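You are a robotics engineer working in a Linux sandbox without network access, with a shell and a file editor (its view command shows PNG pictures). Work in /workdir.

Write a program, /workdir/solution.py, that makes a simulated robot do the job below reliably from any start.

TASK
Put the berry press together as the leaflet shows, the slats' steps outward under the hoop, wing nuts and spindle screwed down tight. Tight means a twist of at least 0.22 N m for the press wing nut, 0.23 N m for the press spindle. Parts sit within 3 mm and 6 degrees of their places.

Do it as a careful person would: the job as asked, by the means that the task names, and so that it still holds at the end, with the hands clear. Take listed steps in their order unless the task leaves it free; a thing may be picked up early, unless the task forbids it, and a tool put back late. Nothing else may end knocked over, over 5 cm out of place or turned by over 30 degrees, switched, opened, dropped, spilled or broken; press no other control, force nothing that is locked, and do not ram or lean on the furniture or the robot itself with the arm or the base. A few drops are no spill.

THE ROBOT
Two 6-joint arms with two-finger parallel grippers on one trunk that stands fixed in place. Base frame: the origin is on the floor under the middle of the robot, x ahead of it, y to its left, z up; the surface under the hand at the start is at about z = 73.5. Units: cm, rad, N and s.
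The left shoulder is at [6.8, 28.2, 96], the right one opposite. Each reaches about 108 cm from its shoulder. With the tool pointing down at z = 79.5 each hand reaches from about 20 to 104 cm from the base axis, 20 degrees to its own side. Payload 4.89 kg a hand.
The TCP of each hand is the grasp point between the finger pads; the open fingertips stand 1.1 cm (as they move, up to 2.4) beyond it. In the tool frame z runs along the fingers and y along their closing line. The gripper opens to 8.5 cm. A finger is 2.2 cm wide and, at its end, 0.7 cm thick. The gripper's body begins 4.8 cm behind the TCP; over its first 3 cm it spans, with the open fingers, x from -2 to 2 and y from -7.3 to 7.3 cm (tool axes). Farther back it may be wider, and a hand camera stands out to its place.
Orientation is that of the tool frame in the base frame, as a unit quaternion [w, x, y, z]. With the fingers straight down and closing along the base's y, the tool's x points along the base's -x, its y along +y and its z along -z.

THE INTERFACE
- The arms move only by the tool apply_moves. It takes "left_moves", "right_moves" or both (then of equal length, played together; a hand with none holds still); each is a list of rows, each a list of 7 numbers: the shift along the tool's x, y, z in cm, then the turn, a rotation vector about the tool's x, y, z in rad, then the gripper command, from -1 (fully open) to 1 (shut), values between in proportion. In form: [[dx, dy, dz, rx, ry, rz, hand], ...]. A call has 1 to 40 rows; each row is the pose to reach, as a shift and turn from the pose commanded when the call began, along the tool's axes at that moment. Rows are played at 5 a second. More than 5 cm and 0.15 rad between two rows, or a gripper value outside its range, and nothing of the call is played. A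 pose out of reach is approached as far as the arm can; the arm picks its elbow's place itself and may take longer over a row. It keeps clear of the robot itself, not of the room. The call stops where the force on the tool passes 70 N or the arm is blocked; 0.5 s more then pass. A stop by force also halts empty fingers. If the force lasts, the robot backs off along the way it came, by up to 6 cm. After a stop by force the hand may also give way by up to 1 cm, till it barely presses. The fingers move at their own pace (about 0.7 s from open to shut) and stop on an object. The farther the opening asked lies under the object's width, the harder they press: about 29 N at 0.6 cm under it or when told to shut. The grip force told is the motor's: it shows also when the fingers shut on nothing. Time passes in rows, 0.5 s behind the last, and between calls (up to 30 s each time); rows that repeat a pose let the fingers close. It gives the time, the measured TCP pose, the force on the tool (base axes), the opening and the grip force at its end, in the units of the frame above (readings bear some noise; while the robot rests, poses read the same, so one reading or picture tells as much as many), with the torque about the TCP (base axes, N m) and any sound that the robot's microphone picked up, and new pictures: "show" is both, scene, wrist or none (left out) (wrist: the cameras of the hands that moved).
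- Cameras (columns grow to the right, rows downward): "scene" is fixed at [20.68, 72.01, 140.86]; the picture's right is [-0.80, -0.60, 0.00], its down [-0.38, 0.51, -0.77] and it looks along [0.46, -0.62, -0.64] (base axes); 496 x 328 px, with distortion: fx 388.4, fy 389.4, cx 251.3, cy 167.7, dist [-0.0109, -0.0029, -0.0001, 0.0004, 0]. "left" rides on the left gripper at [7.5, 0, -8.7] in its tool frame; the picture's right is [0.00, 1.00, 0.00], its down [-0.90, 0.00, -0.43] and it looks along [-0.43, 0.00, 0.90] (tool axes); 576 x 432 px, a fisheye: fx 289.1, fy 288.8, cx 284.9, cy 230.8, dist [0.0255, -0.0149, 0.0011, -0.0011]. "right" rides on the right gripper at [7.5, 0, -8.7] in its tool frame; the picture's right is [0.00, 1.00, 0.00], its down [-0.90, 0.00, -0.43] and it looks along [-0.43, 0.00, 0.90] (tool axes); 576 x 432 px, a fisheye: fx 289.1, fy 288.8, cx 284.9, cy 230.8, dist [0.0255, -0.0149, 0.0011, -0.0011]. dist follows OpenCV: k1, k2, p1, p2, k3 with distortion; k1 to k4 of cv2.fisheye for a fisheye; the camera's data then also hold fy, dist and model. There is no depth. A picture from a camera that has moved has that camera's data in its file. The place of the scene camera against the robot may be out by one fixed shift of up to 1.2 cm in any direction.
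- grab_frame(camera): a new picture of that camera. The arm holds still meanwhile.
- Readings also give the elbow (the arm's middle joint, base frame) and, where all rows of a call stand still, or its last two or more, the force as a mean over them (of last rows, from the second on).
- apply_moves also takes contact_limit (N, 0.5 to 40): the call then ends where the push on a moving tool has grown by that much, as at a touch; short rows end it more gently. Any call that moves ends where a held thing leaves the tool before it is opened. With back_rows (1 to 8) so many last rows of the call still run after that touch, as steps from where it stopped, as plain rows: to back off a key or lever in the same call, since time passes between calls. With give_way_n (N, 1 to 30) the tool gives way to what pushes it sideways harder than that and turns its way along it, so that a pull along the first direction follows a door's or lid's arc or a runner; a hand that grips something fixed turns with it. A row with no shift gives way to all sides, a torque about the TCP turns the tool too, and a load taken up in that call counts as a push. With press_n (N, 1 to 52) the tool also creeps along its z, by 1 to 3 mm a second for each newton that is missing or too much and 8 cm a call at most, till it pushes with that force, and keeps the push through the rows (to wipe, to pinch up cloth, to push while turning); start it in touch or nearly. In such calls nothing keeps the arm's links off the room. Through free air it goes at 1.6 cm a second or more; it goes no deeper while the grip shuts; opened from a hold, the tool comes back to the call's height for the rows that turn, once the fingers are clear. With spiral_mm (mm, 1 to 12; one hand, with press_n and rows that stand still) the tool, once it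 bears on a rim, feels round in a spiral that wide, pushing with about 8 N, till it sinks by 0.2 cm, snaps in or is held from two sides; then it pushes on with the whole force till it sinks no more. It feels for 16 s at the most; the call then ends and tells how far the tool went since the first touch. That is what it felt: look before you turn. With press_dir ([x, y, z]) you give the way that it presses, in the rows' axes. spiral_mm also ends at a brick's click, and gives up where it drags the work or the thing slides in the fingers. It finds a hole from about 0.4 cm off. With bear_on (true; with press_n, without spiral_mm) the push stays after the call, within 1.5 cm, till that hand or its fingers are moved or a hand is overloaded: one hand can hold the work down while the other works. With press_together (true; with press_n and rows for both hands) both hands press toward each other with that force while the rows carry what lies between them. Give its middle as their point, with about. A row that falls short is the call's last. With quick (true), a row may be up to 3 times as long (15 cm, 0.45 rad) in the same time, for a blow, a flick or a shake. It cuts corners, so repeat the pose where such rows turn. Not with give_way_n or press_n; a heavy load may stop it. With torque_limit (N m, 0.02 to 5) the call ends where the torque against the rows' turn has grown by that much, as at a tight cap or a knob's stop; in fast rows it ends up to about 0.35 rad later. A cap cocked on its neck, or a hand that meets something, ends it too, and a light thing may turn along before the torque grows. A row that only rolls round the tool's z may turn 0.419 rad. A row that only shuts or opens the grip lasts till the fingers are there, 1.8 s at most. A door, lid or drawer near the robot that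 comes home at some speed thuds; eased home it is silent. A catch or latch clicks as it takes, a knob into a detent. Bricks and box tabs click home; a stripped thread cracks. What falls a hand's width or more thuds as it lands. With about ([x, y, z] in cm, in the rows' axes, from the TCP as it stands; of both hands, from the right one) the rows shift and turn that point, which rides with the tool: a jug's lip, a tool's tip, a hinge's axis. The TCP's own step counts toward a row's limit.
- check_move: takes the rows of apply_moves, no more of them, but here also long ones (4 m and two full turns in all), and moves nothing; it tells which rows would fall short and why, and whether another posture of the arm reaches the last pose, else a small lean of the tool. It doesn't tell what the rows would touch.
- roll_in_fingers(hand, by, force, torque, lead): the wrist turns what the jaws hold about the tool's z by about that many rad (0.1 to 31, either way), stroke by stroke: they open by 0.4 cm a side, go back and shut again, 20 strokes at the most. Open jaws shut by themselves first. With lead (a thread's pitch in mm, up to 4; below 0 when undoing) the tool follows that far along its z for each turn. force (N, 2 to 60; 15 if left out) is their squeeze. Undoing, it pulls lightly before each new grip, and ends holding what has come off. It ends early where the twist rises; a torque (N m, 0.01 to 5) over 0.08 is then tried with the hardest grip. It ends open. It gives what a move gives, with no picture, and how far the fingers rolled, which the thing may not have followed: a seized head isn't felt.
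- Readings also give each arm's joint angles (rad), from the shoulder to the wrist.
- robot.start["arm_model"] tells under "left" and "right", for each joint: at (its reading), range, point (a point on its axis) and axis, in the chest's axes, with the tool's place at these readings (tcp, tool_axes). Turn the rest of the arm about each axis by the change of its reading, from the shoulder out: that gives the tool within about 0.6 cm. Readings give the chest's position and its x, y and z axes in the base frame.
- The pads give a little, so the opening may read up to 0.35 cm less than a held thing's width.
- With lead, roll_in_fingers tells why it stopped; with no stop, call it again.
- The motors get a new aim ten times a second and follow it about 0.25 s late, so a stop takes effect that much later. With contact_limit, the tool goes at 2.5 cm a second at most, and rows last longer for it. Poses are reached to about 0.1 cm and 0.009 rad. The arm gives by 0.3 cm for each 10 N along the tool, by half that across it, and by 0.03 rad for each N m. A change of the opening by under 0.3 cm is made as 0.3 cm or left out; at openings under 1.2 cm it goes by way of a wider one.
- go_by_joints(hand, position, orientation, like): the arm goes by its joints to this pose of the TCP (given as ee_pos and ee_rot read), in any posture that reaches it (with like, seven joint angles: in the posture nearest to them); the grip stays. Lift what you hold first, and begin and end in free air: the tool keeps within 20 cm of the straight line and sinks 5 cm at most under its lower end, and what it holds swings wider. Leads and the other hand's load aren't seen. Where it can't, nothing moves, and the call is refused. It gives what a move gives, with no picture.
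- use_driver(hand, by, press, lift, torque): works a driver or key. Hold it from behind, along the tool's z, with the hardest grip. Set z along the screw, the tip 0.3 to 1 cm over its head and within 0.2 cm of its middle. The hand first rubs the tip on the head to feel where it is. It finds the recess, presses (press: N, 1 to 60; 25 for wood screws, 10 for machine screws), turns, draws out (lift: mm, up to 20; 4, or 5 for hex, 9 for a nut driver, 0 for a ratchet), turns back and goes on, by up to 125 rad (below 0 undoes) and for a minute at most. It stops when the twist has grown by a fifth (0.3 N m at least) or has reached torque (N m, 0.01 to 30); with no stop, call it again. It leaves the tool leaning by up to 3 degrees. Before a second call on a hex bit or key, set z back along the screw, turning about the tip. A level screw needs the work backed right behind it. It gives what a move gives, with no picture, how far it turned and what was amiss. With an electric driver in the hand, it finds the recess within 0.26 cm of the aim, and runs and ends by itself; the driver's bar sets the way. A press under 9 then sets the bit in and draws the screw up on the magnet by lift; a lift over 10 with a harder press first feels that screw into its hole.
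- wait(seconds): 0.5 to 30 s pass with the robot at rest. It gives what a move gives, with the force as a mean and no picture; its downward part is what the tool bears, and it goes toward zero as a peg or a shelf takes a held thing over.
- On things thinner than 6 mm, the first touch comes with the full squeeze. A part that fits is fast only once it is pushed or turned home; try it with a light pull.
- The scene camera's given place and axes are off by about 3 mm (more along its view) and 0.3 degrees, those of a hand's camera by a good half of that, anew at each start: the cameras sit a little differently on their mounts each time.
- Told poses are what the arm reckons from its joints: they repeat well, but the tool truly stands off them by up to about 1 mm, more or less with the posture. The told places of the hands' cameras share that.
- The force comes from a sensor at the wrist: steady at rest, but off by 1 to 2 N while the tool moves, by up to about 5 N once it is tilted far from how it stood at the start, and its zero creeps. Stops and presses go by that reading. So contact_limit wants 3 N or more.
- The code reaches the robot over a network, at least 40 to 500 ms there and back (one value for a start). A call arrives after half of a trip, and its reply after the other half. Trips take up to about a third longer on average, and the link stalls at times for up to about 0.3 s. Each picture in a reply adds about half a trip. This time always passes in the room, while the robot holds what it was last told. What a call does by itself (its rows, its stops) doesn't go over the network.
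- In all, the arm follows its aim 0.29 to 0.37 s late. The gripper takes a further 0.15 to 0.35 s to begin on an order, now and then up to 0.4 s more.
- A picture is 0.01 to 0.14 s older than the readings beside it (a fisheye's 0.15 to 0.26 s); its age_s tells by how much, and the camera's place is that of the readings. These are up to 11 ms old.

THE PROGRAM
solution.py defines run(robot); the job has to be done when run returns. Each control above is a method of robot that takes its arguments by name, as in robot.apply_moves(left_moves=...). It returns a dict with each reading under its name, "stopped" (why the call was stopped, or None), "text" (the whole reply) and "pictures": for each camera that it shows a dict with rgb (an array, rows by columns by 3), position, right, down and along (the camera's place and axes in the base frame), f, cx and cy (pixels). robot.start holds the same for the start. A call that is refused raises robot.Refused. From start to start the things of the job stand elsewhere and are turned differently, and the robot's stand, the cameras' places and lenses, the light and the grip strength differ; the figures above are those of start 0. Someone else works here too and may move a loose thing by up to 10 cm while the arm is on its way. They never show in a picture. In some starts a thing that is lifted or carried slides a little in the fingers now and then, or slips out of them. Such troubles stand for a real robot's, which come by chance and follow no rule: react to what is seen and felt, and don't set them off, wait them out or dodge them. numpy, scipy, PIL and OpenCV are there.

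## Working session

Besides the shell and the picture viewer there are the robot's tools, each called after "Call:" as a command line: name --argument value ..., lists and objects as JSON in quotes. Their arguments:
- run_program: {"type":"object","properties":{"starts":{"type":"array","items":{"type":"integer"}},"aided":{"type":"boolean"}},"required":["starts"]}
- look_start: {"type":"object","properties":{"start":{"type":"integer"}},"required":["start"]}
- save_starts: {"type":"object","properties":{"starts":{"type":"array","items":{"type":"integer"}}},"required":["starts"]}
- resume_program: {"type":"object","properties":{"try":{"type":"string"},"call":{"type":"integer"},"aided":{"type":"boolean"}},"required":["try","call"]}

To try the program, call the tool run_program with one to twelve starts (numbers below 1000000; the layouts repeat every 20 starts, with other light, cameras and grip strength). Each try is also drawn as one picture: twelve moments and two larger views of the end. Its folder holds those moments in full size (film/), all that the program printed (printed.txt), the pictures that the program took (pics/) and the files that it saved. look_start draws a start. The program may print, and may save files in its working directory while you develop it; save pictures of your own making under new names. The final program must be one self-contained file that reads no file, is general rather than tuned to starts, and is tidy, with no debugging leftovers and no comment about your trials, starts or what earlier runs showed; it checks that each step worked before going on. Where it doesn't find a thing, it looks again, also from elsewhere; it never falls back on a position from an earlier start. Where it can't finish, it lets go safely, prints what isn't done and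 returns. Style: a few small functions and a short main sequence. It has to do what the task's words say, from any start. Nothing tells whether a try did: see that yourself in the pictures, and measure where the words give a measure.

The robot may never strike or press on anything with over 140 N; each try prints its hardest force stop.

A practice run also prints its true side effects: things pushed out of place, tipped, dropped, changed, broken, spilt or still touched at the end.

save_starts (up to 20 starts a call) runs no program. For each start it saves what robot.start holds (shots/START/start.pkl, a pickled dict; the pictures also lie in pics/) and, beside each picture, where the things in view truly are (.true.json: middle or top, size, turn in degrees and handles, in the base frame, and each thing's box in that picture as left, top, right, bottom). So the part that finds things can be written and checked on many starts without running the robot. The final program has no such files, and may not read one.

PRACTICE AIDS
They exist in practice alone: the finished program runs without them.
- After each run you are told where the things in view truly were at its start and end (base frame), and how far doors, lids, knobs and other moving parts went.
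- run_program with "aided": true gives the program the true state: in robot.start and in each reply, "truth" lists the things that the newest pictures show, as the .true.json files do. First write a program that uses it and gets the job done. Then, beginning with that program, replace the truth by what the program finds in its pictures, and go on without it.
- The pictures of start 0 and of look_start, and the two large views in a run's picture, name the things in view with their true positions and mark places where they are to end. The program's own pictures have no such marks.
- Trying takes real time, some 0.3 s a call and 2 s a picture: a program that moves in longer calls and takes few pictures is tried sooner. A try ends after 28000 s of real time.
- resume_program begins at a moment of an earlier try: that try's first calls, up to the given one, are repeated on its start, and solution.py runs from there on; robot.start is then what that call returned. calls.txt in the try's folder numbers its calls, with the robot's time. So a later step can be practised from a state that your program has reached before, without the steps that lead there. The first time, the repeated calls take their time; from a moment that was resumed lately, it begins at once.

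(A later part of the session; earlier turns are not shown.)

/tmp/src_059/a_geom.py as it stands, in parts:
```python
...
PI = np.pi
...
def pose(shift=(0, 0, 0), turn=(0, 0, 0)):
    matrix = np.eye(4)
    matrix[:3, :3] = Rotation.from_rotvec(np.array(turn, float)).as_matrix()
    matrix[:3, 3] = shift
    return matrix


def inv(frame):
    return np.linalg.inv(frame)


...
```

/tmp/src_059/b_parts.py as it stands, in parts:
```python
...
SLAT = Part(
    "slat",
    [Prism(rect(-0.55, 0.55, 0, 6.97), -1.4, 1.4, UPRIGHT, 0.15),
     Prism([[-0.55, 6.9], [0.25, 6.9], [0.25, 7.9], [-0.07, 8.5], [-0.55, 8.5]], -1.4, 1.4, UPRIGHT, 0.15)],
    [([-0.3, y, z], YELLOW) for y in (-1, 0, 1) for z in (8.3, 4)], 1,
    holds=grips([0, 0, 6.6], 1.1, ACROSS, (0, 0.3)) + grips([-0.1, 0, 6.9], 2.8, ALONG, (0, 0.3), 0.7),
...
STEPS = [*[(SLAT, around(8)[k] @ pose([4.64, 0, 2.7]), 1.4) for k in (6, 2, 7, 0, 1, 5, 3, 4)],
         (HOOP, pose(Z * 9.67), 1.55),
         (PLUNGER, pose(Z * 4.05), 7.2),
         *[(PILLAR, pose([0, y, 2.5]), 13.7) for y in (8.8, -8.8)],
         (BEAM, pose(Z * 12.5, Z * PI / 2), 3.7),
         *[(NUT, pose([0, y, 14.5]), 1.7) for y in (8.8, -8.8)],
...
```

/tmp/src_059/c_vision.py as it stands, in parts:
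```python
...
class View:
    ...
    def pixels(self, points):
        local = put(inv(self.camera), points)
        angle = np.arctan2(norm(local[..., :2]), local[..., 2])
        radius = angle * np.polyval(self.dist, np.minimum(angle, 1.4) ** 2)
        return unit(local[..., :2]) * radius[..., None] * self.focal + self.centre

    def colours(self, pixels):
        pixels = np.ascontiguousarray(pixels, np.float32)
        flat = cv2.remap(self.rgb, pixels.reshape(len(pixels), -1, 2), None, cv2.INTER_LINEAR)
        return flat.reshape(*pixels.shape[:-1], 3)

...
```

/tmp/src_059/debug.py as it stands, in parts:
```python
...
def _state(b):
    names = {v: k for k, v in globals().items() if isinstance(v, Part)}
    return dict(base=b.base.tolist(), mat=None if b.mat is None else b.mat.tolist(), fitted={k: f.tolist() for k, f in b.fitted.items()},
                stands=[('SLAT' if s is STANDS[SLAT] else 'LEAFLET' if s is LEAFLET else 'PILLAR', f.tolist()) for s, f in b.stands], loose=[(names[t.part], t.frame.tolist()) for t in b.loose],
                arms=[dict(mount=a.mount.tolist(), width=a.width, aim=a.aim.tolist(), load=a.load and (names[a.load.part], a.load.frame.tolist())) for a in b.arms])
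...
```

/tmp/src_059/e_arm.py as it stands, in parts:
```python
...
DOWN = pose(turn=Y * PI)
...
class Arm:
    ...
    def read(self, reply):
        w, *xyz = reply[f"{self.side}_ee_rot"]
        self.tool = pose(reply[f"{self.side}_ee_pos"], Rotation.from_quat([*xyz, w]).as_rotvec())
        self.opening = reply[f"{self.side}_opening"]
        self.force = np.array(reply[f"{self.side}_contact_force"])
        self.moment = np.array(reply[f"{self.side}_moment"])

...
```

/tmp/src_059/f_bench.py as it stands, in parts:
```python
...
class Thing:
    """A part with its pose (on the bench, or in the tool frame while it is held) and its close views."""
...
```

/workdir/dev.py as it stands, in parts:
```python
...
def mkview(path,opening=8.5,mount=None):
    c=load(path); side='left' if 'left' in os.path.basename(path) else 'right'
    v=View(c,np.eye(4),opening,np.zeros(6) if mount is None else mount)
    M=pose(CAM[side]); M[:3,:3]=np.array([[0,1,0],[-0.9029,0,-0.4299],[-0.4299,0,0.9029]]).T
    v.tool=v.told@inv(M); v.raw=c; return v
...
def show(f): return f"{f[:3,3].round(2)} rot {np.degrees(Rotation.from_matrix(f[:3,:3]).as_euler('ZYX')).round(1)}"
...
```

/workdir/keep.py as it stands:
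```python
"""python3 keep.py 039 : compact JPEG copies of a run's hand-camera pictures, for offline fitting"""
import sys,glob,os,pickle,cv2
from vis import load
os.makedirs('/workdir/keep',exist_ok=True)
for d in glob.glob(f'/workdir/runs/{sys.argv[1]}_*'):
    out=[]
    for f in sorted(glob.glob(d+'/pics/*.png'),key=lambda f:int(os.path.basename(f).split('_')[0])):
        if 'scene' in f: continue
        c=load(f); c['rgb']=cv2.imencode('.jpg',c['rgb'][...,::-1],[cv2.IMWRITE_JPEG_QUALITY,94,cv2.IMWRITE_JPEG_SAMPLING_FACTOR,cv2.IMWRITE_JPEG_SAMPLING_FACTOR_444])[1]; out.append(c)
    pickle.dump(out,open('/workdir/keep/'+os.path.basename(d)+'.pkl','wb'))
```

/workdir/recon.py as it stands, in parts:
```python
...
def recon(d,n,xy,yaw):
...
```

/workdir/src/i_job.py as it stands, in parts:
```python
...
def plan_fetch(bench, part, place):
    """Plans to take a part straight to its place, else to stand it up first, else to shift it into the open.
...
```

Call:
run_program --starts '[85,86,87,88,89,90,91,92,93,94,95,96]'

```text
start 85: the program ran to its end; ended at 1936 s after 681 calls; force stops 0; side effects: none; picture: runs/059_start85/film.png
truly, at the start (base frame, cm): berry press base middle [71.3, 5.4, 82.5], turned -90.0 degrees; basket slat middle [72.6, 44.9, 78.6], turned 180.0 degrees; basket slat middle [72.5, 38.1, 78.6], turned 180.0 degrees; basket slat middle [72.5, 31.3, 78.6], turned 180.0 degrees; basket slat middle [72.5, 24.5, 78.6], turned 180.0 degrees; basket slat middle [80.1, 44.8, 78.6], turned 180.0 degrees; basket slat middle [80.0, 38.0, 78.6], turned 180.0 degrees; basket slat middle [80.0, 31.2, 78.6], turned 180.0 degrees; basket slat middle [80.0, 24.4, 78.6], turned 180.0 degrees; basket hoop middle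 [62.5, 39.6, 75.5], turned 170.0 degrees; pressing plunger middle [78.3, -13.9, 77.5], turned -84.0 degrees; press pillar middle [79.4, -26.7, 79.4], turned -90.0 degrees; press pillar middle [79.3, -33.7, 79.4], turned -90.0 degrees; press beam middle [54.3, -24.6, 76.6], turned 109.0 degrees; press wing nut middle [74.1, -22.7, 75.4], turned 138.0 degrees; press wing nut middle [67.4, -11.0, 75.4], turned -59.0 degrees
truly, at the end (base frame, cm): berry press base middle [71.4, 5.4, 82.5], turned -90.0 degrees; basket slat middle [72.5, 10.1, 81.2], turned 91.0 degrees; basket slat middle [77.1, 5.4, 81.2], turned -1.0 degrees; basket slat middle [69.2, 2.2, 81.2], turned -136.0 degrees; basket slat middle [67.9, 5.4, 81.2], turned -180.0 degrees; basket slat middle [72.4, 0.7, 81.2], turned -90.0 degrees; basket slat middle [75.7, 2.1, 81.2], turned -46.0 degrees; basket slat middle [75.8, 8.7, 81.2], turned 45.0 degrees; basket slat middle [69.2, 8.7, 81.2], turned 135.0 degrees; basket hoop middle [72.5, 5.4, 84.6], turned 90.0 degrees; pressing plunger middle [72.5, 5.5, 81.5], turned -50.0 degrees; press pillar middle [72.4, -3.3, 82.0], turned -84.0 degrees; press pillar middle [72.6, 14.3, 82.0], turned -8.0 degrees; press beam middle [72.5, 5.5, 88.4], turned 90.0 degrees; press wing nut middle [72.5, 14.2, 90.0], turned -5.0 degrees; press wing nut middle [72.4, -3.4, 90.0], turned 117.0 degrees
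The wing nut is tight at 0.36 N m.
The wing nut is tight at 0.40 N m.
Trouble: the spindle slipped out of the fingers
The spindle is tight at 0.40 N m.
The press is put together.

start 86: the program ran to its end; ended at 1984 s after 700 calls; force stops 0; side effects: none; picture: runs/059_start86/film.png
truly, at the start (base frame, cm): berry press base middle [56.9, 8.8, 82.5], turned -91.0 degrees; basket slat middle [58.7, 48.3, 78.6], turned 179.0 degrees; basket slat middle [58.6, 41.5, 78.6], turned 179.0 degrees; basket slat middle [58.5, 34.7, 78.6], turned 179.0 degrees; basket slat middle [58.4, 27.9, 78.6], turned 179.0 degrees; basket slat middle [66.2, 48.2, 78.6], turned 179.0 degrees; basket slat middle [66.1, 41.4, 78.6], turned 179.0 degrees; basket slat middle [66.0, 34.6, 78.6], turned 179.0 degrees; basket slat middle [65.9, 27.8, 78.6], turned 179.0 degrees; basket hoop middle [48.6, 34.3, 75.6], turned -19.0 degrees; pressing plunger middle [61.8, -9.2, 77.5], turned 160.0 degrees; press pillar middle [64.5, -23.3, 79.4], turned -91.0 degrees; press pillar middle [64.4, -30.3, 79.4], turned -91.0 degrees; press beam middle [41.6, -19.9, 76.6], turned -91.0 degrees; press wing nut middle [55.1, -23.5, 75.4], turned -121.0 degrees; press wing nut middle [47.8, -21.2, 75.4], turned 102.0 degrees
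truly, at the end (base frame, cm): berry press base middle [57.0, 8.9, 82.5], turned -91.0 degrees; basket slat middle [58.2, 13.6, 81.3], turned 89.0 degrees; basket slat middle [62.7, 8.8, 81.2], turned -1.0 degrees; basket slat middle [54.7, 5.6, 81.2], turned -135.0 degrees; basket slat middle [53.4, 9.0, 81.2], turned 179.0 degrees; basket slat middle [58.0, 4.2, 81.3], turned -91.0 degrees; basket slat middle [61.2, 5.5, 81.2], turned -46.0 degrees; basket slat middle [61.4, 12.1, 81.2], turned 44.0 degrees; basket slat middle [54.8, 12.2, 81.2], turned 133.0 degrees; basket hoop middle [58.0, 9.0, 84.6], turned -91.0 degrees; pressing plunger middle [58.0, 9.0, 81.5], turned 160.0 degrees; press pillar middle [58.3, 17.7, 82.0], turned -28.0 degrees; press pillar middle [57.8, 0.0, 82.0], turned 37.0 degrees; press beam middle [58.1, 8.9, 88.4], turned -91.0 degrees; press wing nut middle [57.9, 0.0, 90.0], turned -10.0 degrees; press wing nut middle [58.2, 17.6, 90.0], turned -47.0 degrees
Trouble: the hoop slipped out of the fingers
Trouble: the pillar slipped out of the fingers
Trouble: the wing nut slipped out of the fingers
The wing nut is tight at 0.37 N m.
The wing nut is tight at 0.37 N m.
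The spindle is tight at 0.38 N m.
The press is put together.

start 87: the program ran to its end; ended at 1662 s after 646 calls; force stops 0; side effects: none; picture: runs/059_start87/film.png
truly, at the start (base frame, cm): berry press base middle [71.4, -3.5, 82.5], turned -90.0 degrees; basket slat middle [72.5, 36.0, 78.6], turned 180.0 degrees; basket slat middle [72.5, 29.2, 78.6], turned 180.0 degrees; basket slat middle [72.5, 22.4, 78.6], turned 180.0 degrees; basket slat middle [72.5, 15.6, 78.6], turned 180.0 degrees; basket slat middle [80.0, 36.0, 78.6], turned 180.0 degrees; basket slat middle [80.0, 29.2, 78.6], turned 180.0 degrees; basket slat middle [80.0, 22.4, 78.6], turned 180.0 degrees; basket slat middle [80.0, 15.6, 78.6], turned 180.0 degrees; basket hoop middle [60.0, 25.5, 75.9], turned 0.0 degrees; pressing plunger middle [80.7, -22.3, 77.5], turned -134.0 degrees; press pillar middle [79.5, -35.5, 79.4], turned -90.0 degrees; press pillar middle [79.5, -42.5, 79.4], turned -90.0 degrees; press beam middle [56.5, -32.5, 76.6], turned -90.0 degrees; press wing nut middle [74.8, -33.7, 75.4], turned -162.0 degrees; press wing nut middle [70.7, -22.3, 75.4], turned -133.0 degrees
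truly, at the end (base frame, cm): berry press base middle [71.4, -3.4, 82.5], turned -90.0 degrees; basket slat middle [72.4, 1.1, 81.3], turned 89.0 degrees; basket slat middle [77.1, -3.4, 81.2], turned 0.0 degrees; basket slat middle [69.2, -6.7, 81.2], turned -136.0 degrees; basket slat middle [67.8, -3.4, 81.2], turned -179.0 degrees; basket slat middle [72.4, -8.1, 81.2], turned -90.0 degrees; basket slat middle [75.8, -0.2, 81.2], turned 45.0 degrees; basket slat middle [69.3, -0.1, 81.2], turned 135.0 degrees; basket hoop middle [72.5, -3.5, 84.6], turned 91.0 degrees; pressing plunger middle [72.5, -3.5, 81.5], turned -102.0 degrees; press pillar middle [72.4, -12.2, 82.0], turned -24.0 degrees; press pillar middle [72.5, 5.4, 82.0], turned -33.0 degrees; press beam middle [72.4, -3.5, 88.4], turned 89.0 degrees; press wing nut middle [72.5, 5.4, 90.0], turned -15.0 degrees; press wing nut middle [72.4, -12.2, 90.0], turned -25.0 degrees; press spindle middle [72.4, -3.5, 89.2], turned 143.0 degrees
The wing nut is tight at 0.41 N m.
The wing nut is tight at 0.41 N m.
The spindle is tight at 0.38 N m.
The press is put together.

start 88: the program ran to its end; ended at 1631 s after 620 calls; force stops 0; side effects: none; picture: runs/059_start88/film.png
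truly, at the start (base frame, cm): berry press base middle [76.4, 1.5, 82.5], turned -90.0 degrees; basket slat middle [77.5, 41.0, 78.6], turned 180.0 degrees; basket slat middle [77.5, 34.2, 78.6], turned 180.0 degrees; basket slat middle [77.5, 27.4, 78.6], turned 180.0 degrees; basket slat middle [77.5, 20.6, 78.6], turned 180.0 degrees; basket slat middle [85.0, 41.0, 78.6], turned 180.0 degrees; basket slat middle [85.0, 34.2, 78.6], turned 180.0 degrees; basket slat middle [85.0, 27.4, 78.6], turned 180.0 degrees; basket slat middle [85.0, 20.6, 78.6], turned 180.0 degrees; basket hoop middle [65.7, 32.8, 75.9], turned 149.0 degrees; pressing plunger middle [83.0, -21.0, 77.5], turned -90.0 degrees; press pillar middle [84.5, -30.5, 79.4], turned -90.0 degrees; press pillar middle [84.5, -37.5, 79.4], turned -90.0 degrees; press beam middle [61.4, -31.2, 76.6], turned -69.0 degrees; press wing nut middle [72.1, -34.5, 75.4], turned -102.0 degrees; press wing nut middle [80.0, -35.1, 75.4], turned 82.0 degrees
truly, at the end (base frame, cm): berry press base middle [76.4, 1.5, 82.5], turned -90.0 degrees; basket slat middle [77.5, 6.2, 81.2], turned 90.0 degrees; basket slat middle [82.1, 1.5, 81.2], turned 1.0 degrees; basket slat middle [74.2, -1.8, 81.2], turned -134.0 degrees; basket slat middle [72.9, 1.5, 81.2], turned 180.0 degrees; basket slat middle [77.5, -3.1, 81.2], turned -90.0 degrees; basket slat middle [80.7, -1.8, 81.2], turned -45.0 degrees; basket slat middle [80.8, 4.8, 81.2], turned 45.0 degrees; basket slat middle [74.3, 4.8, 81.2], turned 135.0 degrees; basket hoop middle [77.4, 1.5, 84.6], turned -89.0 degrees; pressing plunger middle [77.6, 1.5, 81.5], turned -60.0 degrees; press pillar middle [77.4, -7.4, 82.0], turned -38.0 degrees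; press pillar middle [77.6, 10.3, 82.0], turned -24.0 degrees; press beam middle [77.5, 1.4, 88.4], turned 90.0 degrees; press wing nut middle [77.4, -7.3, 90.0], turned 159.0 degrees; press wing nut middle [77.5, 10.3, 90.0], turned 172.0 degrees
The wing nut is tight at 0.35 N m.
The wing nut is tight at 0.36 N m.
The spindle is tight at 0.36 N m.
The press is put together.

start 89: the program ran to its end; ended at 1636 s after 680 calls; force stops 0; side effects: none; picture: runs/059_start89/film.png
truly, at the start (base frame, cm): berry press base middle [56.7, -7.7, 82.5], turned -91.0 degrees; basket slat middle [58.2, 31.8, 78.6], turned 179.0 degrees; basket slat middle [58.1, 25.0, 78.6], turned 179.0 degrees; basket slat middle [58.1, 18.2, 78.6], turned 179.0 degrees; basket slat middle [58.0, 11.4, 78.6], turned 179.0 degrees; basket slat middle [65.7, 31.7, 78.6], turned 179.0 degrees; basket slat middle [65.6, 24.9, 78.6], turned 179.0 degrees; basket slat middle [65.6, 18.1, 78.6], turned 179.0 degrees; basket slat middle [65.5, 11.3, 78.6], turned 179.0 degrees; basket hoop middle [47.4, 27.0, 75.7], turned -149.0 degrees; pressing plunger middle [63.4, -28.3, 77.5], turned 171.0 degrees; press pillar middle [64.5, -39.8, 79.4], turned -91.0 degrees; press pillar middle [64.4, -46.8, 79.4], turned -91.0 degrees; press beam middle [43.6, -49.1, 76.0], turned 97.0 degrees; press wing nut middle [53.2, -35.5, 75.4], turned 15.0 degrees; press wing nut middle [54.3, -40.3, 75.4], turned -162.0 degrees
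truly, at the end (base frame, cm): berry press base middle [56.7, -7.8, 82.5], turned -91.0 degrees; basket slat middle [57.8, -3.1, 81.2], turned 90.0 degrees; basket slat middle [62.4, -7.9, 81.2], turned -1.0 degrees; basket slat middle [54.5, -11.1, 81.2], turned -134.0 degrees; basket slat middle [53.1, -7.8, 81.2], turned 178.0 degrees; basket slat middle [57.8, -12.4, 81.2], turned -92.0 degrees; basket slat middle [61.0, -11.1, 81.2], turned -46.0 degrees; basket slat middle [61.1, -4.5, 81.2], turned 45.0 degrees; basket slat middle [54.6, -4.4, 81.2], turned 135.0 degrees; basket hoop middle [57.8, -7.7, 84.6], turned -91.0 degrees; pressing plunger middle [57.7, -7.8, 81.5], turned -174.0 degrees; press pillar middle [57.6, -16.5, 82.0], turned -68.0 degrees; press pillar middle [57.9, 1.1, 82.0], turned 10.0 degrees; press beam middle [57.8, -7.9, 88.4], turned -90.0 degrees; press wing nut middle [57.7, -16.6, 90.0], turned 157.0 degrees; press wing nut middle [57.9, 1.0, 90.0], turned -9.0 degrees
The wing nut is tight at 0.35 N m.
The wing nut is tight at 0.37 N m.
The spindle is tight at 0.37 N m.
The press is put together.

start 90: the program ran to its end; ended at 1668 s after 681 calls; force stops 0; side effects: none; picture: runs/059_start90/film.png
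truly, at the start (base frame, cm): berry press base middle [71.7, 5.9, 82.5], turned -89.0 degrees; basket slat middle [72.2, 45.4, 78.6], turned -179.0 degrees; basket slat middle [72.3, 38.6, 78.6], turned -179.0 degrees; basket slat middle [72.4, 31.8, 78.6], turned -179.0 degrees; basket slat middle [72.5, 25.0, 78.6], turned -179.0 degrees; basket slat middle [79.7, 45.5, 78.6], turned -179.0 degrees; basket slat middle [79.8, 38.7, 78.6], turned -179.0 degrees; basket slat middle [79.9, 32.0, 78.6], turned -179.0 degrees; basket slat middle [80.0, 25.2, 78.6], turned -179.0 degrees; basket hoop middle [61.0, 35.0, 75.9], turned 99.0 degrees; pressing plunger middle [77.3, -13.2, 77.5], turned 54.0 degrees; press pillar middle [80.4, -25.9, 79.4], turned -89.0 degrees; press pillar middle [80.5, -32.9, 79.4], turned -89.0 degrees; press beam middle [57.1, -33.1, 76.2], turned 116.0 degrees; press wing nut middle [71.0, -26.8, 75.4], turned -66.0 degrees; press wing nut middle [62.4, -10.8, 75.4], turned -165.0 degrees
truly, at the end (base frame, cm): berry press base middle [71.7, 6.0, 82.5], turned -89.0 degrees; basket slat middle [72.8, 10.6, 81.3], turned 91.0 degrees; basket slat middle [77.5, 6.0, 81.2], turned -1.0 degrees; basket slat middle [69.5, 2.7, 81.2], turned -136.0 degrees; basket slat middle [68.2, 5.9, 81.2], turned -178.0 degrees; basket slat middle [72.9, 1.3, 81.2], turned -89.0 degrees; basket slat middle [76.1, 2.7, 81.2], turned -46.0 degrees; basket slat middle [76.0, 9.3, 81.2], turned 46.0 degrees; basket slat middle [69.4, 9.2, 81.2], turned 137.0 degrees; basket hoop middle [72.8, 6.0, 84.6], turned 92.0 degrees; pressing plunger middle [72.8, 6.2, 81.5], turned 76.0 degrees; press pillar middle [72.9, -2.9, 82.0], turned -33.0 degrees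; press pillar middle [72.6, 14.8, 82.0], turned -6.0 degrees; press beam middle [72.9, 5.9, 88.4], turned -89.0 degrees; press wing nut middle [72.9, -2.8, 90.0], turned 161.0 degrees; press wing nut middle [72.7, 14.8, 90.0], turned -51.0 degrees
Trouble: the wing nut is not where it was
The wing nut is tight at 0.43 N m.
The wing nut is tight at 0.40 N m.
The spindle is tight at 0.35 N m.
The press is put together.

start 91: the program ran to its end; ended at 1761 s after 674 calls; force stops 0; side effects: none; picture: runs/059_start91/film.png
truly, at the start (base frame, cm): berry press base middle [71.4, -3.5, 82.5], turned -90.0 degrees; basket slat middle [72.5, 36.0, 78.6], turned 180.0 degrees; basket slat middle [72.5, 29.2, 78.6], turned 180.0 degrees; basket slat middle [72.5, 22.4, 78.6], turned 180.0 degrees; basket slat middle [72.5, 15.6, 78.6], turned 180.0 degrees; basket slat middle [80.0, 36.0, 78.6], turned 180.0 degrees; basket slat middle [80.0, 29.2, 78.6], turned 180.0 degrees; basket slat middle [80.0, 22.4, 78.6], turned 180.0 degrees; basket slat middle [80.0, 15.6, 78.6], turned 180.0 degrees; basket hoop middle [60.0, 25.5, 75.9], turned 0.0 degrees; pressing plunger middle [78.0, -26.0, 77.5], turned -90.0 degrees; press pillar middle [79.5, -35.5, 79.4], turned -90.0 degrees; press pillar middle [79.5, -42.5, 79.4], turned -90.0 degrees; press beam middle [56.4, -28.8, 76.5], turned 59.0 degrees; press wing nut middle [75.2, -39.2, 75.4], turned 80.0 degrees; press wing nut middle [70.3, -31.8, 75.4], turned 171.0 degrees
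truly, at the end (base frame, cm): berry press base middle [71.4, -3.5, 82.5], turned -90.0 degrees; basket slat middle [72.6, 1.1, 81.2], turned 90.0 degrees; basket slat middle [77.1, -3.5, 81.2], turned 0.0 degrees; basket slat middle [69.3, -6.8, 81.2], turned -135.0 degrees; basket slat middle [67.9, -3.5, 81.2], turned 180.0 degrees; basket slat middle [72.5, -8.2, 81.2], turned -91.0 degrees; basket slat middle [75.8, -0.3, 81.2], turned 46.0 degrees; basket slat middle [69.3, -0.3, 81.2], turned 136.0 degrees; basket hoop middle [72.6, -3.5, 84.6], turned 90.0 degrees; pressing plunger middle [72.5, -3.6, 81.5], turned -73.0 degrees; press pillar middle [72.5, -12.4, 82.0], turned -40.0 degrees; press pillar middle [72.6, 5.3, 82.0], turned -22.0 degrees; press beam middle [72.6, -3.6, 88.4], turned 90.0 degrees; press wing nut middle [72.6, 5.3, 90.0], turned 171.0 degrees; press wing nut middle [72.5, -12.3, 90.0], turned -20.0 degrees; press spindle middle [72.6, -3.6, 89.2], turned 164.0 degrees
Trouble: the plunger slipped out of the fingers
The wing nut is tight at 0.37 N m.
The wing nut is tight at 0.35 N m.
The spindle is tight at 0.39 N m.
The press is put together.

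start 92: the program ran to its end; ended at 1613 s after 644 calls; force stops 0; side effects: none; picture: runs/059_start92/film.png
truly, at the start (base frame, cm): berry press base middle [56.4, 1.5, 82.5], turned -90.0 degrees; basket slat middle [57.5, 41.0, 78.6], turned 180.0 degrees; basket slat middle [57.5, 34.2, 78.6], turned 180.0 degrees; basket slat middle [57.5, 27.4, 78.6], turned 180.0 degrees; basket slat middle [57.5, 20.6, 78.6], turned 180.0 degrees; basket slat middle [65.0, 41.0, 78.6], turned 180.0 degrees; basket slat middle [65.0, 34.2, 78.6], turned 180.0 degrees; basket slat middle [65.0, 27.4, 78.6], turned 180.0 degrees; basket slat middle [65.0, 20.6, 78.6], turned 180.0 degrees; basket hoop middle [45.2, 38.3, 75.6], turned -154.0 degrees; pressing plunger middle [63.0, -21.0, 77.5], turned -90.0 degrees; press pillar middle [64.5, -30.5, 79.4], turned -90.0 degrees; press pillar middle [64.5, -37.5, 79.4], turned -90.0 degrees; press beam middle [41.5, -27.5, 76.6], turned -90.0 degrees; press wing nut middle [47.8, -20.3, 75.4], turned 14.0 degrees; press wing nut middle [59.8, -35.2, 75.4], turned 142.0 degrees
truly, at the end (base frame, cm): berry press base middle [56.3, 1.5, 82.5], turned -90.0 degrees; basket slat middle [57.4, 6.2, 81.2], turned 90.0 degrees; basket slat middle [62.1, 1.4, 81.2], turned 1.0 degrees; basket slat middle [54.1, -1.8, 81.2], turned -134.0 degrees; basket slat middle [52.8, 1.5, 81.2], turned 179.0 degrees; basket slat middle [57.4, -3.2, 81.2], turned -92.0 degrees; basket slat middle [60.7, -1.8, 81.2], turned -44.0 degrees; basket slat middle [60.6, 4.8, 81.2], turned 45.0 degrees; basket slat middle [54.1, 4.8, 81.2], turned 135.0 degrees; basket hoop middle [57.4, 1.5, 84.6], turned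 -90.0 degrees; pressing plunger middle [57.4, 1.5, 81.5], turned -108.0 degrees; press pillar middle [57.4, -7.3, 82.0], turned -89.0 degrees; press pillar middle [57.5, 10.2, 82.0], turned -24.0 degrees; press beam middle [57.5, 1.5, 88.4], turned -90.0 degrees; press wing nut middle [57.4, -7.3, 90.0], turned 164.0 degrees; press wing nut middle [57.4, 10.3, 90.0], turned -1.0 degrees
Trouble: the wing nut is not where it was
The wing nut is tight at 0.37 N m.
The wing nut is tight at 0.38 N m.
The spindle is tight at 0.35 N m.
The press is put together.

start 93: the program ran to its end; ended at 1506 s after 603 calls; force stops 0; side effects: none; picture: runs/059_start93/film.png
truly, at the start (base frame, cm): berry press base middle [66.4, -8.5, 82.5], turned -90.0 degrees; basket slat middle [67.5, 31.0, 78.6], turned 180.0 degrees; basket slat middle [67.5, 24.2, 78.6], turned 180.0 degrees; basket slat middle [67.5, 17.4, 78.6], turned 180.0 degrees; basket slat middle [67.5, 10.6, 78.6], turned 180.0 degrees; basket slat middle [75.0, 31.0, 78.6], turned 180.0 degrees; basket slat middle [75.0, 24.2, 78.6], turned 180.0 degrees; basket slat middle [75.0, 17.4, 78.6], turned 180.0 degrees; basket slat middle [75.0, 10.6, 78.6], turned 180.0 degrees; basket hoop middle [55.0, 14.4, 75.6], turned -52.0 degrees; pressing plunger middle [48.1, -14.3, 77.5], turned -33.0 degrees; press pillar middle [74.5, -40.5, 79.4], turned -90.0 degrees; press pillar middle [74.5, -47.5, 79.4], turned -90.0 degrees; press beam middle [54.3, -48.1, 76.2], turned -90.0 degrees; press wing nut middle [63.9, -26.8, 75.4], turned -136.0 degrees; press wing nut middle [64.4, -38.9, 75.4], turned -24.0 degrees
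truly, at the end (base frame, cm): berry press base middle [66.4, -8.5, 82.5], turned -90.0 degrees; basket slat middle [67.5, -3.8, 81.2], turned 88.0 degrees; basket slat middle [72.1, -8.5, 81.2], turned 1.0 degrees; basket slat middle [64.2, -11.8, 81.2], turned -133.0 degrees; basket slat middle [62.9, -8.4, 81.2], turned 179.0 degrees; basket slat middle [67.5, -13.1, 81.2], turned -91.0 degrees; basket slat middle [70.7, -11.8, 81.2], turned -44.0 degrees; basket slat middle [70.7, -5.2, 81.2], turned 46.0 degrees; basket slat middle [64.2, -5.2, 81.2], turned 134.0 degrees; basket hoop middle [67.4, -8.5, 84.6], turned -90.0 degrees; pressing plunger middle [67.4, -8.4, 81.5], turned -4.0 degrees; press pillar middle [67.5, -17.4, 82.0], turned -68.0 degrees; press pillar middle [67.6, 0.3, 82.0], turned -9.0 degrees; press beam middle [67.4, -8.6, 88.4], turned 90.0 degrees; press wing nut middle [67.4, -17.3, 90.0], turned -29.0 degrees; press wing nut middle [67.5, 0.3, 90.0], turned 168.0 degrees
The wing nut is tight at 0.43 N m.
The wing nut is tight at 0.39 N m.
The spindle is tight at 0.37 N m.
The press is put together.

start 94: the program ran to its end; ended at 1626 s after 606 calls; force stops 0; side effects: none; picture: runs/059_start94/film.png
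truly, at the start (base frame, cm): berry press base middle [76.4, 11.5, 82.5], turned -90.0 degrees; basket slat middle [77.5, 51.0, 78.6], turned 180.0 degrees; basket slat middle [77.5, 44.2, 78.6], turned 180.0 degrees; basket slat middle [77.5, 37.4, 78.6], turned 180.0 degrees; basket slat middle [77.5, 30.6, 78.6], turned 180.0 degrees; basket slat middle [85.0, 51.0, 78.6], turned 180.0 degrees; basket slat middle [85.0, 44.2, 78.6], turned 180.0 degrees; basket slat middle [85.0, 37.4, 78.6], turned 180.0 degrees; basket slat middle [85.0, 30.6, 78.6], turned 180.0 degrees; basket hoop middle [65.0, 40.5, 75.9], turned 0.0 degrees; pressing plunger middle [82.5, -7.1, 77.5], turned 134.0 degrees; press pillar middle [84.5, -20.5, 79.4], turned -90.0 degrees; press pillar middle [84.5, -27.5, 79.4], turned -90.0 degrees; press beam middle [61.4, -12.9, 76.6], turned 100.0 degrees; press wing nut middle [69.5, -18.9, 75.4], turned 25.0 degrees; press wing nut middle [77.5, -19.9, 75.4], turned -112.0 degrees
truly, at the end (base frame, cm): berry press base middle [76.4, 11.5, 82.5], turned -90.0 degrees; basket slat middle [77.5, 16.1, 81.2], turned 89.0 degrees; basket slat middle [82.2, 11.5, 81.2], turned 1.0 degrees; basket slat middle [74.2, 8.2, 81.2], turned -134.0 degrees; basket slat middle [72.9, 11.5, 81.2], turned 179.0 degrees; basket slat middle [77.5, 6.8, 81.3], turned -90.0 degrees; basket slat middle [80.8, 8.1, 81.2], turned -46.0 degrees; basket slat middle [80.8, 14.8, 81.2], turned 46.0 degrees; basket slat middle [74.2, 14.8, 81.2], turned 135.0 degrees; basket hoop middle [77.5, 11.5, 84.6], turned -89.0 degrees; pressing plunger middle [77.3, 11.4, 81.5], turned 144.0 degrees; press pillar middle [77.4, 20.3, 82.0], turned -120.0 degrees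; press pillar middle [77.5, 2.7, 82.0], turned -99.0 degrees; press beam middle [77.5, 11.4, 88.4], turned 90.0 degrees; press wing nut middle [77.5, 20.3, 90.0], turned 136.0 degrees; press wing nut middle [77.5, 2.7, 90.0], turned -16.0 degrees
The wing nut is tight at 0.39 N m.
The wing nut is tight at 0.36 N m.
The spindle is tight at 0.38 N m.
The press is put together.

start 95: the program ran to its end; ended at 1490 s after 606 calls; force stops 0; side effects: none; picture: runs/059_start95/film.png
truly, at the start (base frame, cm): berry press base middle [57.6, 4.4, 82.5], turned -90.0 degrees; basket slat middle [58.8, 43.9, 78.6], turned 180.0 degrees; basket slat middle [58.8, 37.1, 78.6], turned 180.0 degrees; basket slat middle [58.8, 30.3, 78.6], turned 180.0 degrees; basket slat middle [58.7, 23.5, 78.6], turned 180.0 degrees; basket slat middle [66.3, 43.9, 78.6], turned 180.0 degrees; basket slat middle [66.3, 37.1, 78.6], turned 180.0 degrees; basket slat middle [66.3, 30.3, 78.6], turned 180.0 degrees; basket slat middle [66.2, 23.5, 78.6], turned 180.0 degrees; basket hoop middle [48.4, 33.1, 75.9], turned 165.0 degrees; pressing plunger middle [65.6, -15.3, 77.5], turned -173.0 degrees; press pillar middle [65.5, -27.6, 79.4], turned -90.0 degrees; press pillar middle [65.5, -34.6, 79.4], turned -90.0 degrees; press beam middle [42.5, -24.5, 76.6], turned -90.0 degrees; press wing nut middle [48.7, -22.3, 75.4], turned 75.0 degrees; press wing nut middle [60.1, -28.3, 75.4], turned 118.0 degrees
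truly, at the end (base frame, cm): berry press base middle [57.6, 4.3, 82.5], turned -90.0 degrees; basket slat middle [58.6, 8.9, 81.3], turned 90.0 degrees; basket slat middle [63.3, 4.3, 81.2], turned 0.0 degrees; basket slat middle [55.4, 1.0, 81.2], turned -135.0 degrees; basket slat middle [54.0, 4.4, 81.2], turned 179.0 degrees; basket slat middle [58.6, -0.4, 81.2], turned -91.0 degrees; basket slat middle [61.9, 1.0, 81.2], turned -46.0 degrees; basket slat middle [61.9, 7.6, 81.3], turned 45.0 degrees; basket slat middle [55.4, 7.6, 81.2], turned 136.0 degrees; basket hoop middle [58.6, 4.1, 84.6], turned 91.0 degrees; pressing plunger middle [58.6, 4.2, 81.5], turned -143.0 degrees; press pillar middle [58.6, -4.6, 82.0], turned -37.0 degrees; press pillar middle [58.8, 13.1, 82.0], turned -37.0 degrees; press beam middle [58.7, 4.3, 88.4], turned -91.0 degrees; press wing nut middle [58.6, -4.5, 90.0], turned -70.0 degrees; press wing nut middle [58.7, 13.1, 90.0], turned 1.0 degrees
The wing nut is tight at 0.35 N m.
The wing nut is tight at 0.40 N m.
The spindle is tight at 0.39 N m.
The press is put together.

start 96: the program ran to its end; ended at 1659 s after 494 calls; force stops 0; side effects: none; picture: runs/059_start96/film.png
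truly, at the start (base frame, cm): berry press base middle [61.4, 6.5, 82.5], turned -90.0 degrees; basket slat middle [62.5, 46.0, 78.6], turned 180.0 degrees; basket slat middle [62.5, 39.2, 78.6], turned 180.0 degrees; basket slat middle [62.5, 32.4, 78.6], turned 180.0 degrees; basket slat middle [62.5, 25.6, 78.6], turned 180.0 degrees; basket slat middle [70.0, 46.0, 78.6], turned 180.0 degrees; basket slat middle [70.0, 39.2, 78.6], turned 180.0 degrees; basket slat middle [70.0, 32.4, 78.6], turned 180.0 degrees; basket slat middle [70.0, 25.6, 78.6], turned 180.0 degrees; basket hoop middle [50.1, 36.6, 75.9], turned 134.0 degrees; pressing plunger middle [70.5, -13.5, 77.5], turned 137.0 degrees; press pillar middle [69.5, -25.5, 79.4], turned -90.0 degrees; press pillar middle [69.5, -32.5, 79.4], turned -90.0 degrees; press beam middle [46.5, -22.5, 76.6], turned -90.0 degrees; press wing nut middle [57.9, -9.7, 75.4], turned 109.0 degrees; press wing nut middle [55.4, -25.6, 75.4], turned 28.0 degrees
truly, at the end (base frame, cm): berry press base middle [61.4, 6.5, 82.5], turned -90.0 degrees; basket slat middle [62.4, 11.2, 81.2], turned 90.0 degrees; basket slat middle [76.0, 18.0, 74.0], turned -92.0 degrees; basket slat middle [65.7, 9.8, 81.2], turned 45.0 degrees; basket slat middle [59.3, 9.8, 81.2], turned 135.0 degrees; basket slat middle [62.5, 1.8, 81.2], turned -90.0 degrees; basket slat middle [65.7, 3.2, 81.2], turned -45.0 degrees; basket slat middle [67.1, 6.4, 81.2], turned 0.0 degrees; basket slat middle [59.2, 3.2, 81.2], turned -135.0 degrees; basket hoop middle [50.1, 36.6, 75.9], turned 134.0 degrees; pressing plunger middle [70.5, -13.5, 77.5], turned 137.0 degrees; press pillar middle [69.5, -25.5, 79.4], turned -90.0 degrees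; press beam middle [46.5, -22.5, 76.6], turned -90.0 degrees; press wing nut middle [57.9, -9.7, 75.4], turned 109.0 degrees; press wing nut middle [55.4, -25.6, 75.4], turned 28.0 degrees; press spindle middle [53.3, -34.8, 75.9], turned 34.0 degrees
Trouble: the slat slipped out of the fingers
Trouble: the slat had to be pushed into the open
Trouble: the slat had to be pushed into the open
Trouble: the slat had to be pushed into the open
Trouble: the slat had to be pushed into the open
Trouble: the slat had to be pushed into the open
Trouble: the slat had to be pushed into the open
Trouble: the slat had to be pushed into the open
Trouble: the slat had to be pushed into the open
Not fitted: slat, hoop, plunger, pillar, pillar, beam, wing nut, wing nut, spindle.
```

```bash
cd /workdir; python3 keep.py 059; cat > /tmp/t.py <<'E'
exec(open('dev.py').read())
fs=sorted(glob.glob('runs/059_start96/pics/*.png'),key=lambda f:int(os.path.basename(f).split('_')[0]))
print([os.path.basename(f)[:-4] for f in fs[-90:]])
ims=[]
for f in fs[-72:][0::9]+fs[-72:][3::9]:
    v=mkview(f)
    x,y=np.mgrid[86:62:-.07,30:4:-.07]; im=v.colours(v.pixels(np.stack([x,y,np.full_like(x,74.5)],-1))).clip(0,255).astype(np.uint8).copy()
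    cv2.putText(im,os.path.basename(f)[:-4],(5,15),0,.5,(0,255,0),1); ims.append(im)
cv2.imwrite('/tmp/o.png',np.vstack([np.hstack(ims[i:i+4]) for i in range(0,16,4)])[...,::-1])
E
python3 - < /tmp/t.py
```

```text
['235_left', '237_left', '242_left', '245_left', '247_left', '253_left', '255_left', '257_left', '263_left', '265_left', '267_left', '273_left', '275_left', '277_left', '283_left', '285_left', '287_left', '298_left', '306_left', '309_left', '311_left', '313_left', '315_left', '317_left', '322_right', '325_right', '328_right', '339_left', '341_left', '343_left', '345_left', '347_left', '350_left', '355_right', '357_right', '360_right', '371_left', '373_left', '375_left', '377_left', '379_left', '383_left', '387_right', '389_right', '392_right', '396_left', '398_left', '400_left', '408_left', '410_left', '412_left', '414_left', '416_left', '419_left', '423_right', '425_right', '429_right', '433_left', '435_left', '437_left', '447_left', '449_left', '451_left', '454_left', '456_left', '458_left', '463_right', '466_right', '469_right', '479_left', '481_left', '484_left', '486_left', '488_left', '490_left', '494_right', '497_right', '500_right', '510_left', '512_left', '514_left', '516_left', '518_left', '520_left', '525_right', '528_right', '531_right', '536_left', '538_left', '540_left']
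```

View /tmp/o.png

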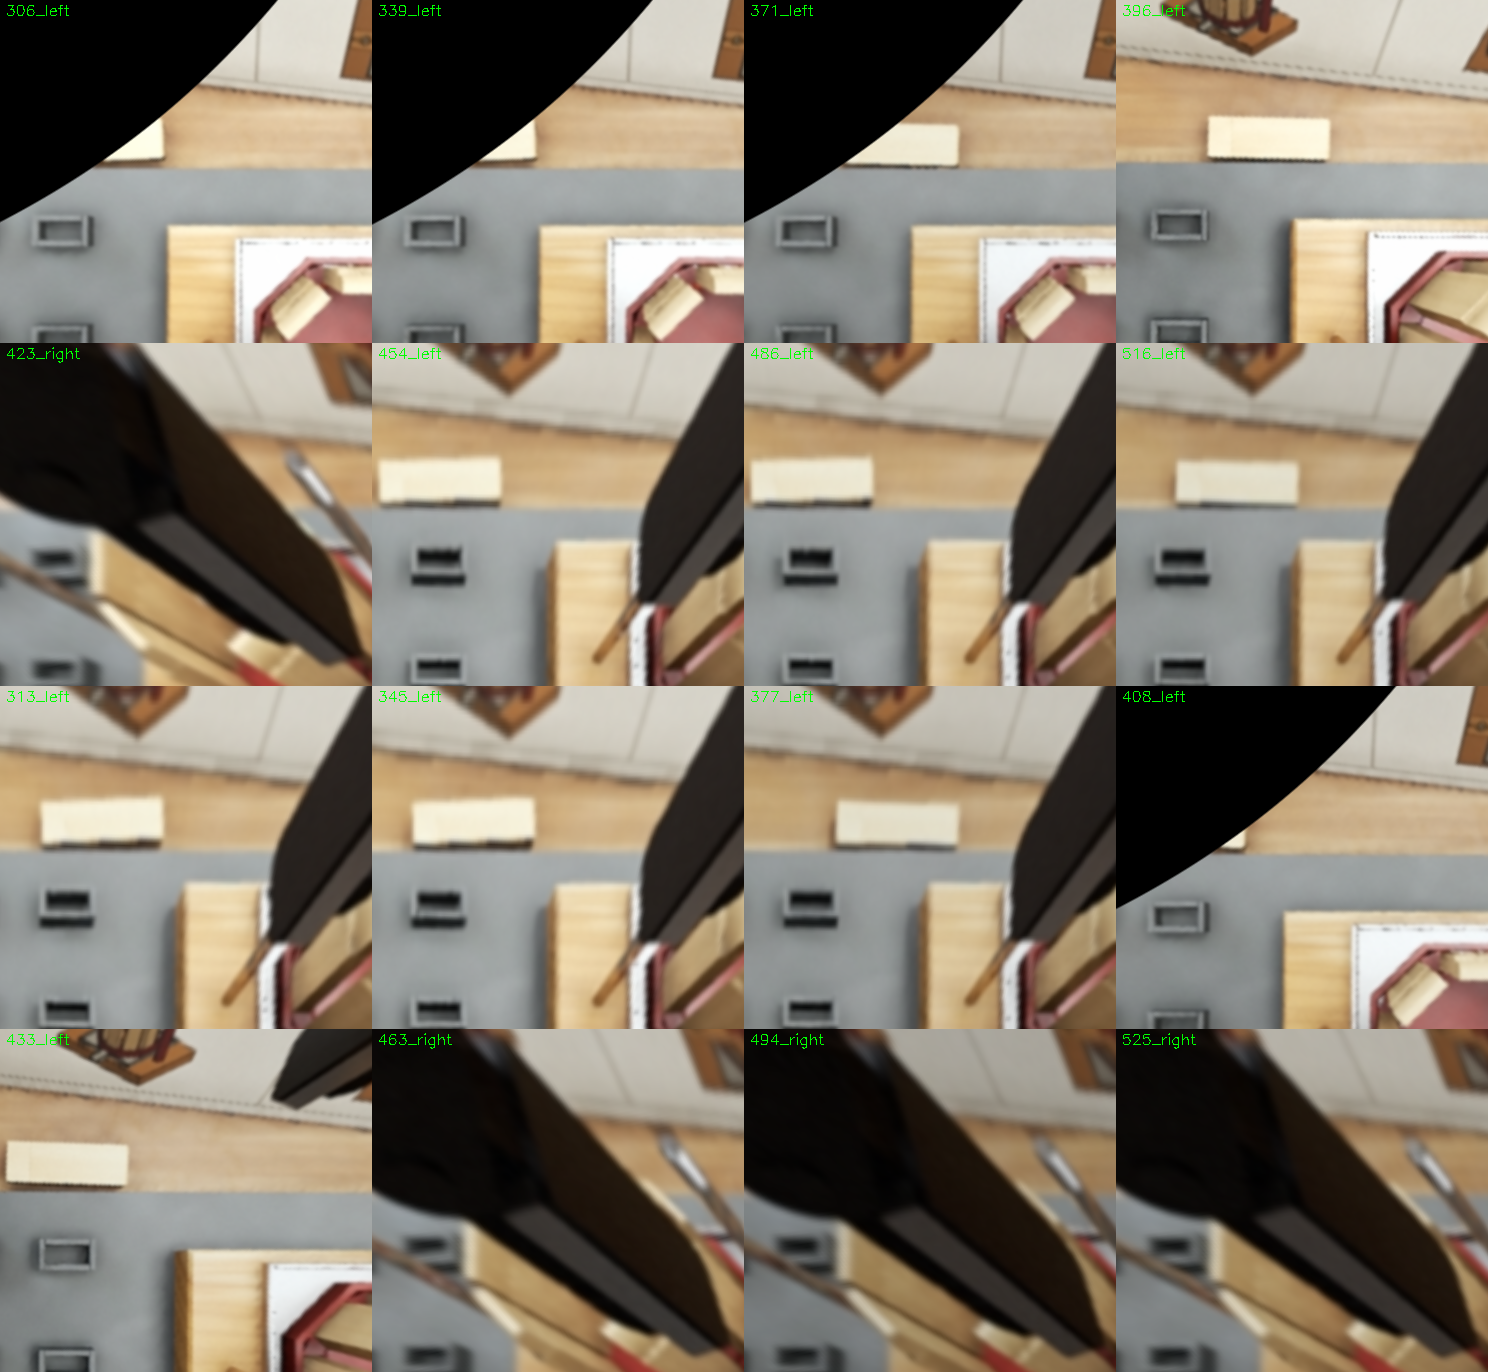

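Call:
save_starts --starts '[96]'

```text
shots/96: start.pkl, pics/000_scene.true.json, pics/000_right.true.json, pics/000_left.true.json
```

```bash
cd /workdir && cat > /tmp/t.py <<'E'
exec(open('recon.py').read())
DBG=lambda *a:None
b=recon('runs/059_start96',96,(62.5,6.5),0)
b.fitted={k:STEPS[k][1] for k in range(7)}; b.loose=[t for t in b.loose if t.part is not SLAT]
for a in b.arms: a.aim=pose(a.shoulder*[1,1.4,1]+[35,0,10])@DOWN
pickle.dump(dict(states={494:_state(b)},views=[]),open('runs/059_start96/dbg.pkl','wb'))
print(show(inv(b.base)@b.stands[-1][1]))
import multiprocessing as mp
def cost(a):
    x,y,yaw=a; t=Thing(SLAT,b.mat@pose([x,y,-.9],Z*yaw)@SLAT.falls[0]); b.loose.append(t); O=[]
    globals()['DBG']=lambda *a:O.append(a); globals()['shove']=lambda *a:False
    try: plan_fetch(b,SLAT,STEPS[7][1])
    except Trouble: pass
    b.loose.pop(); return round(O[0][2])
with mp.get_context('fork').Pool(2) as p:
    for x in (13.5,14.5,15,15.5,16.5): print(x,p.map(cost,[(x,y,-PI/2) for y in (0,6,11.5,17,22,27,32)]),flush=True)
E
OMP_NUM_THREADS=1 timeout 550 python3 - < /tmp/t.py; grep -h leaflet runs/058_*/log.txt | cut -d' ' -f4-7 | tr '\n' ' '
```

```text
[62.52  6.44 74.27] rot [-0.3 -0.  -0.1] 0.6420299847764985 [-0.008 -0.133 -0.088  0.002  0.003  0.001]
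[62.45  6.52 74.24] rot [ 0.1  0.2 -0. ] 0.6118332090470578 [ 0.431 -0.045  0.139  0.001  0.003  0.001]
[17.97  5.71 -0.9 ] rot [-7. -0. -0.]
13.5 [55, 55, 53, 52, 52, 52, 52]
14.5 [46, 43, 43, 43, 43, 43, 43]
15 [50, 45, 43, 43, 43, 43, 43]
15.5 [85, 22, 17, 14, 13, 13, 13]
16.5 [176, 109, 48, 20, 14, 13, 13]
[16.3 6.16 -0.9]r[5.6 0. [14.04 2.75 -0.9]r[-0.4 0. [16.32 3.13 -0.9]r[-1.3 -0. [17.89 5.88 -0.9]r[-6.7 -0. [17.44 -0.6 -0.9]r[0.2 -0. [16.65 3.88 -0.9]r[3.7 -0. [16.16 6.3 -0.9]r[4.4 0. [17.06 1.39 -0.9]r[-6.8 0. [17.84 2.08 -0.9]r[-1.6 -0. [16.53 2.82 -0.9]r[1.1 -0. [16.78 2.17 -0.9]r[1.9 -0. [15.96 1.56 -0.9]r[-4. -0. 
```

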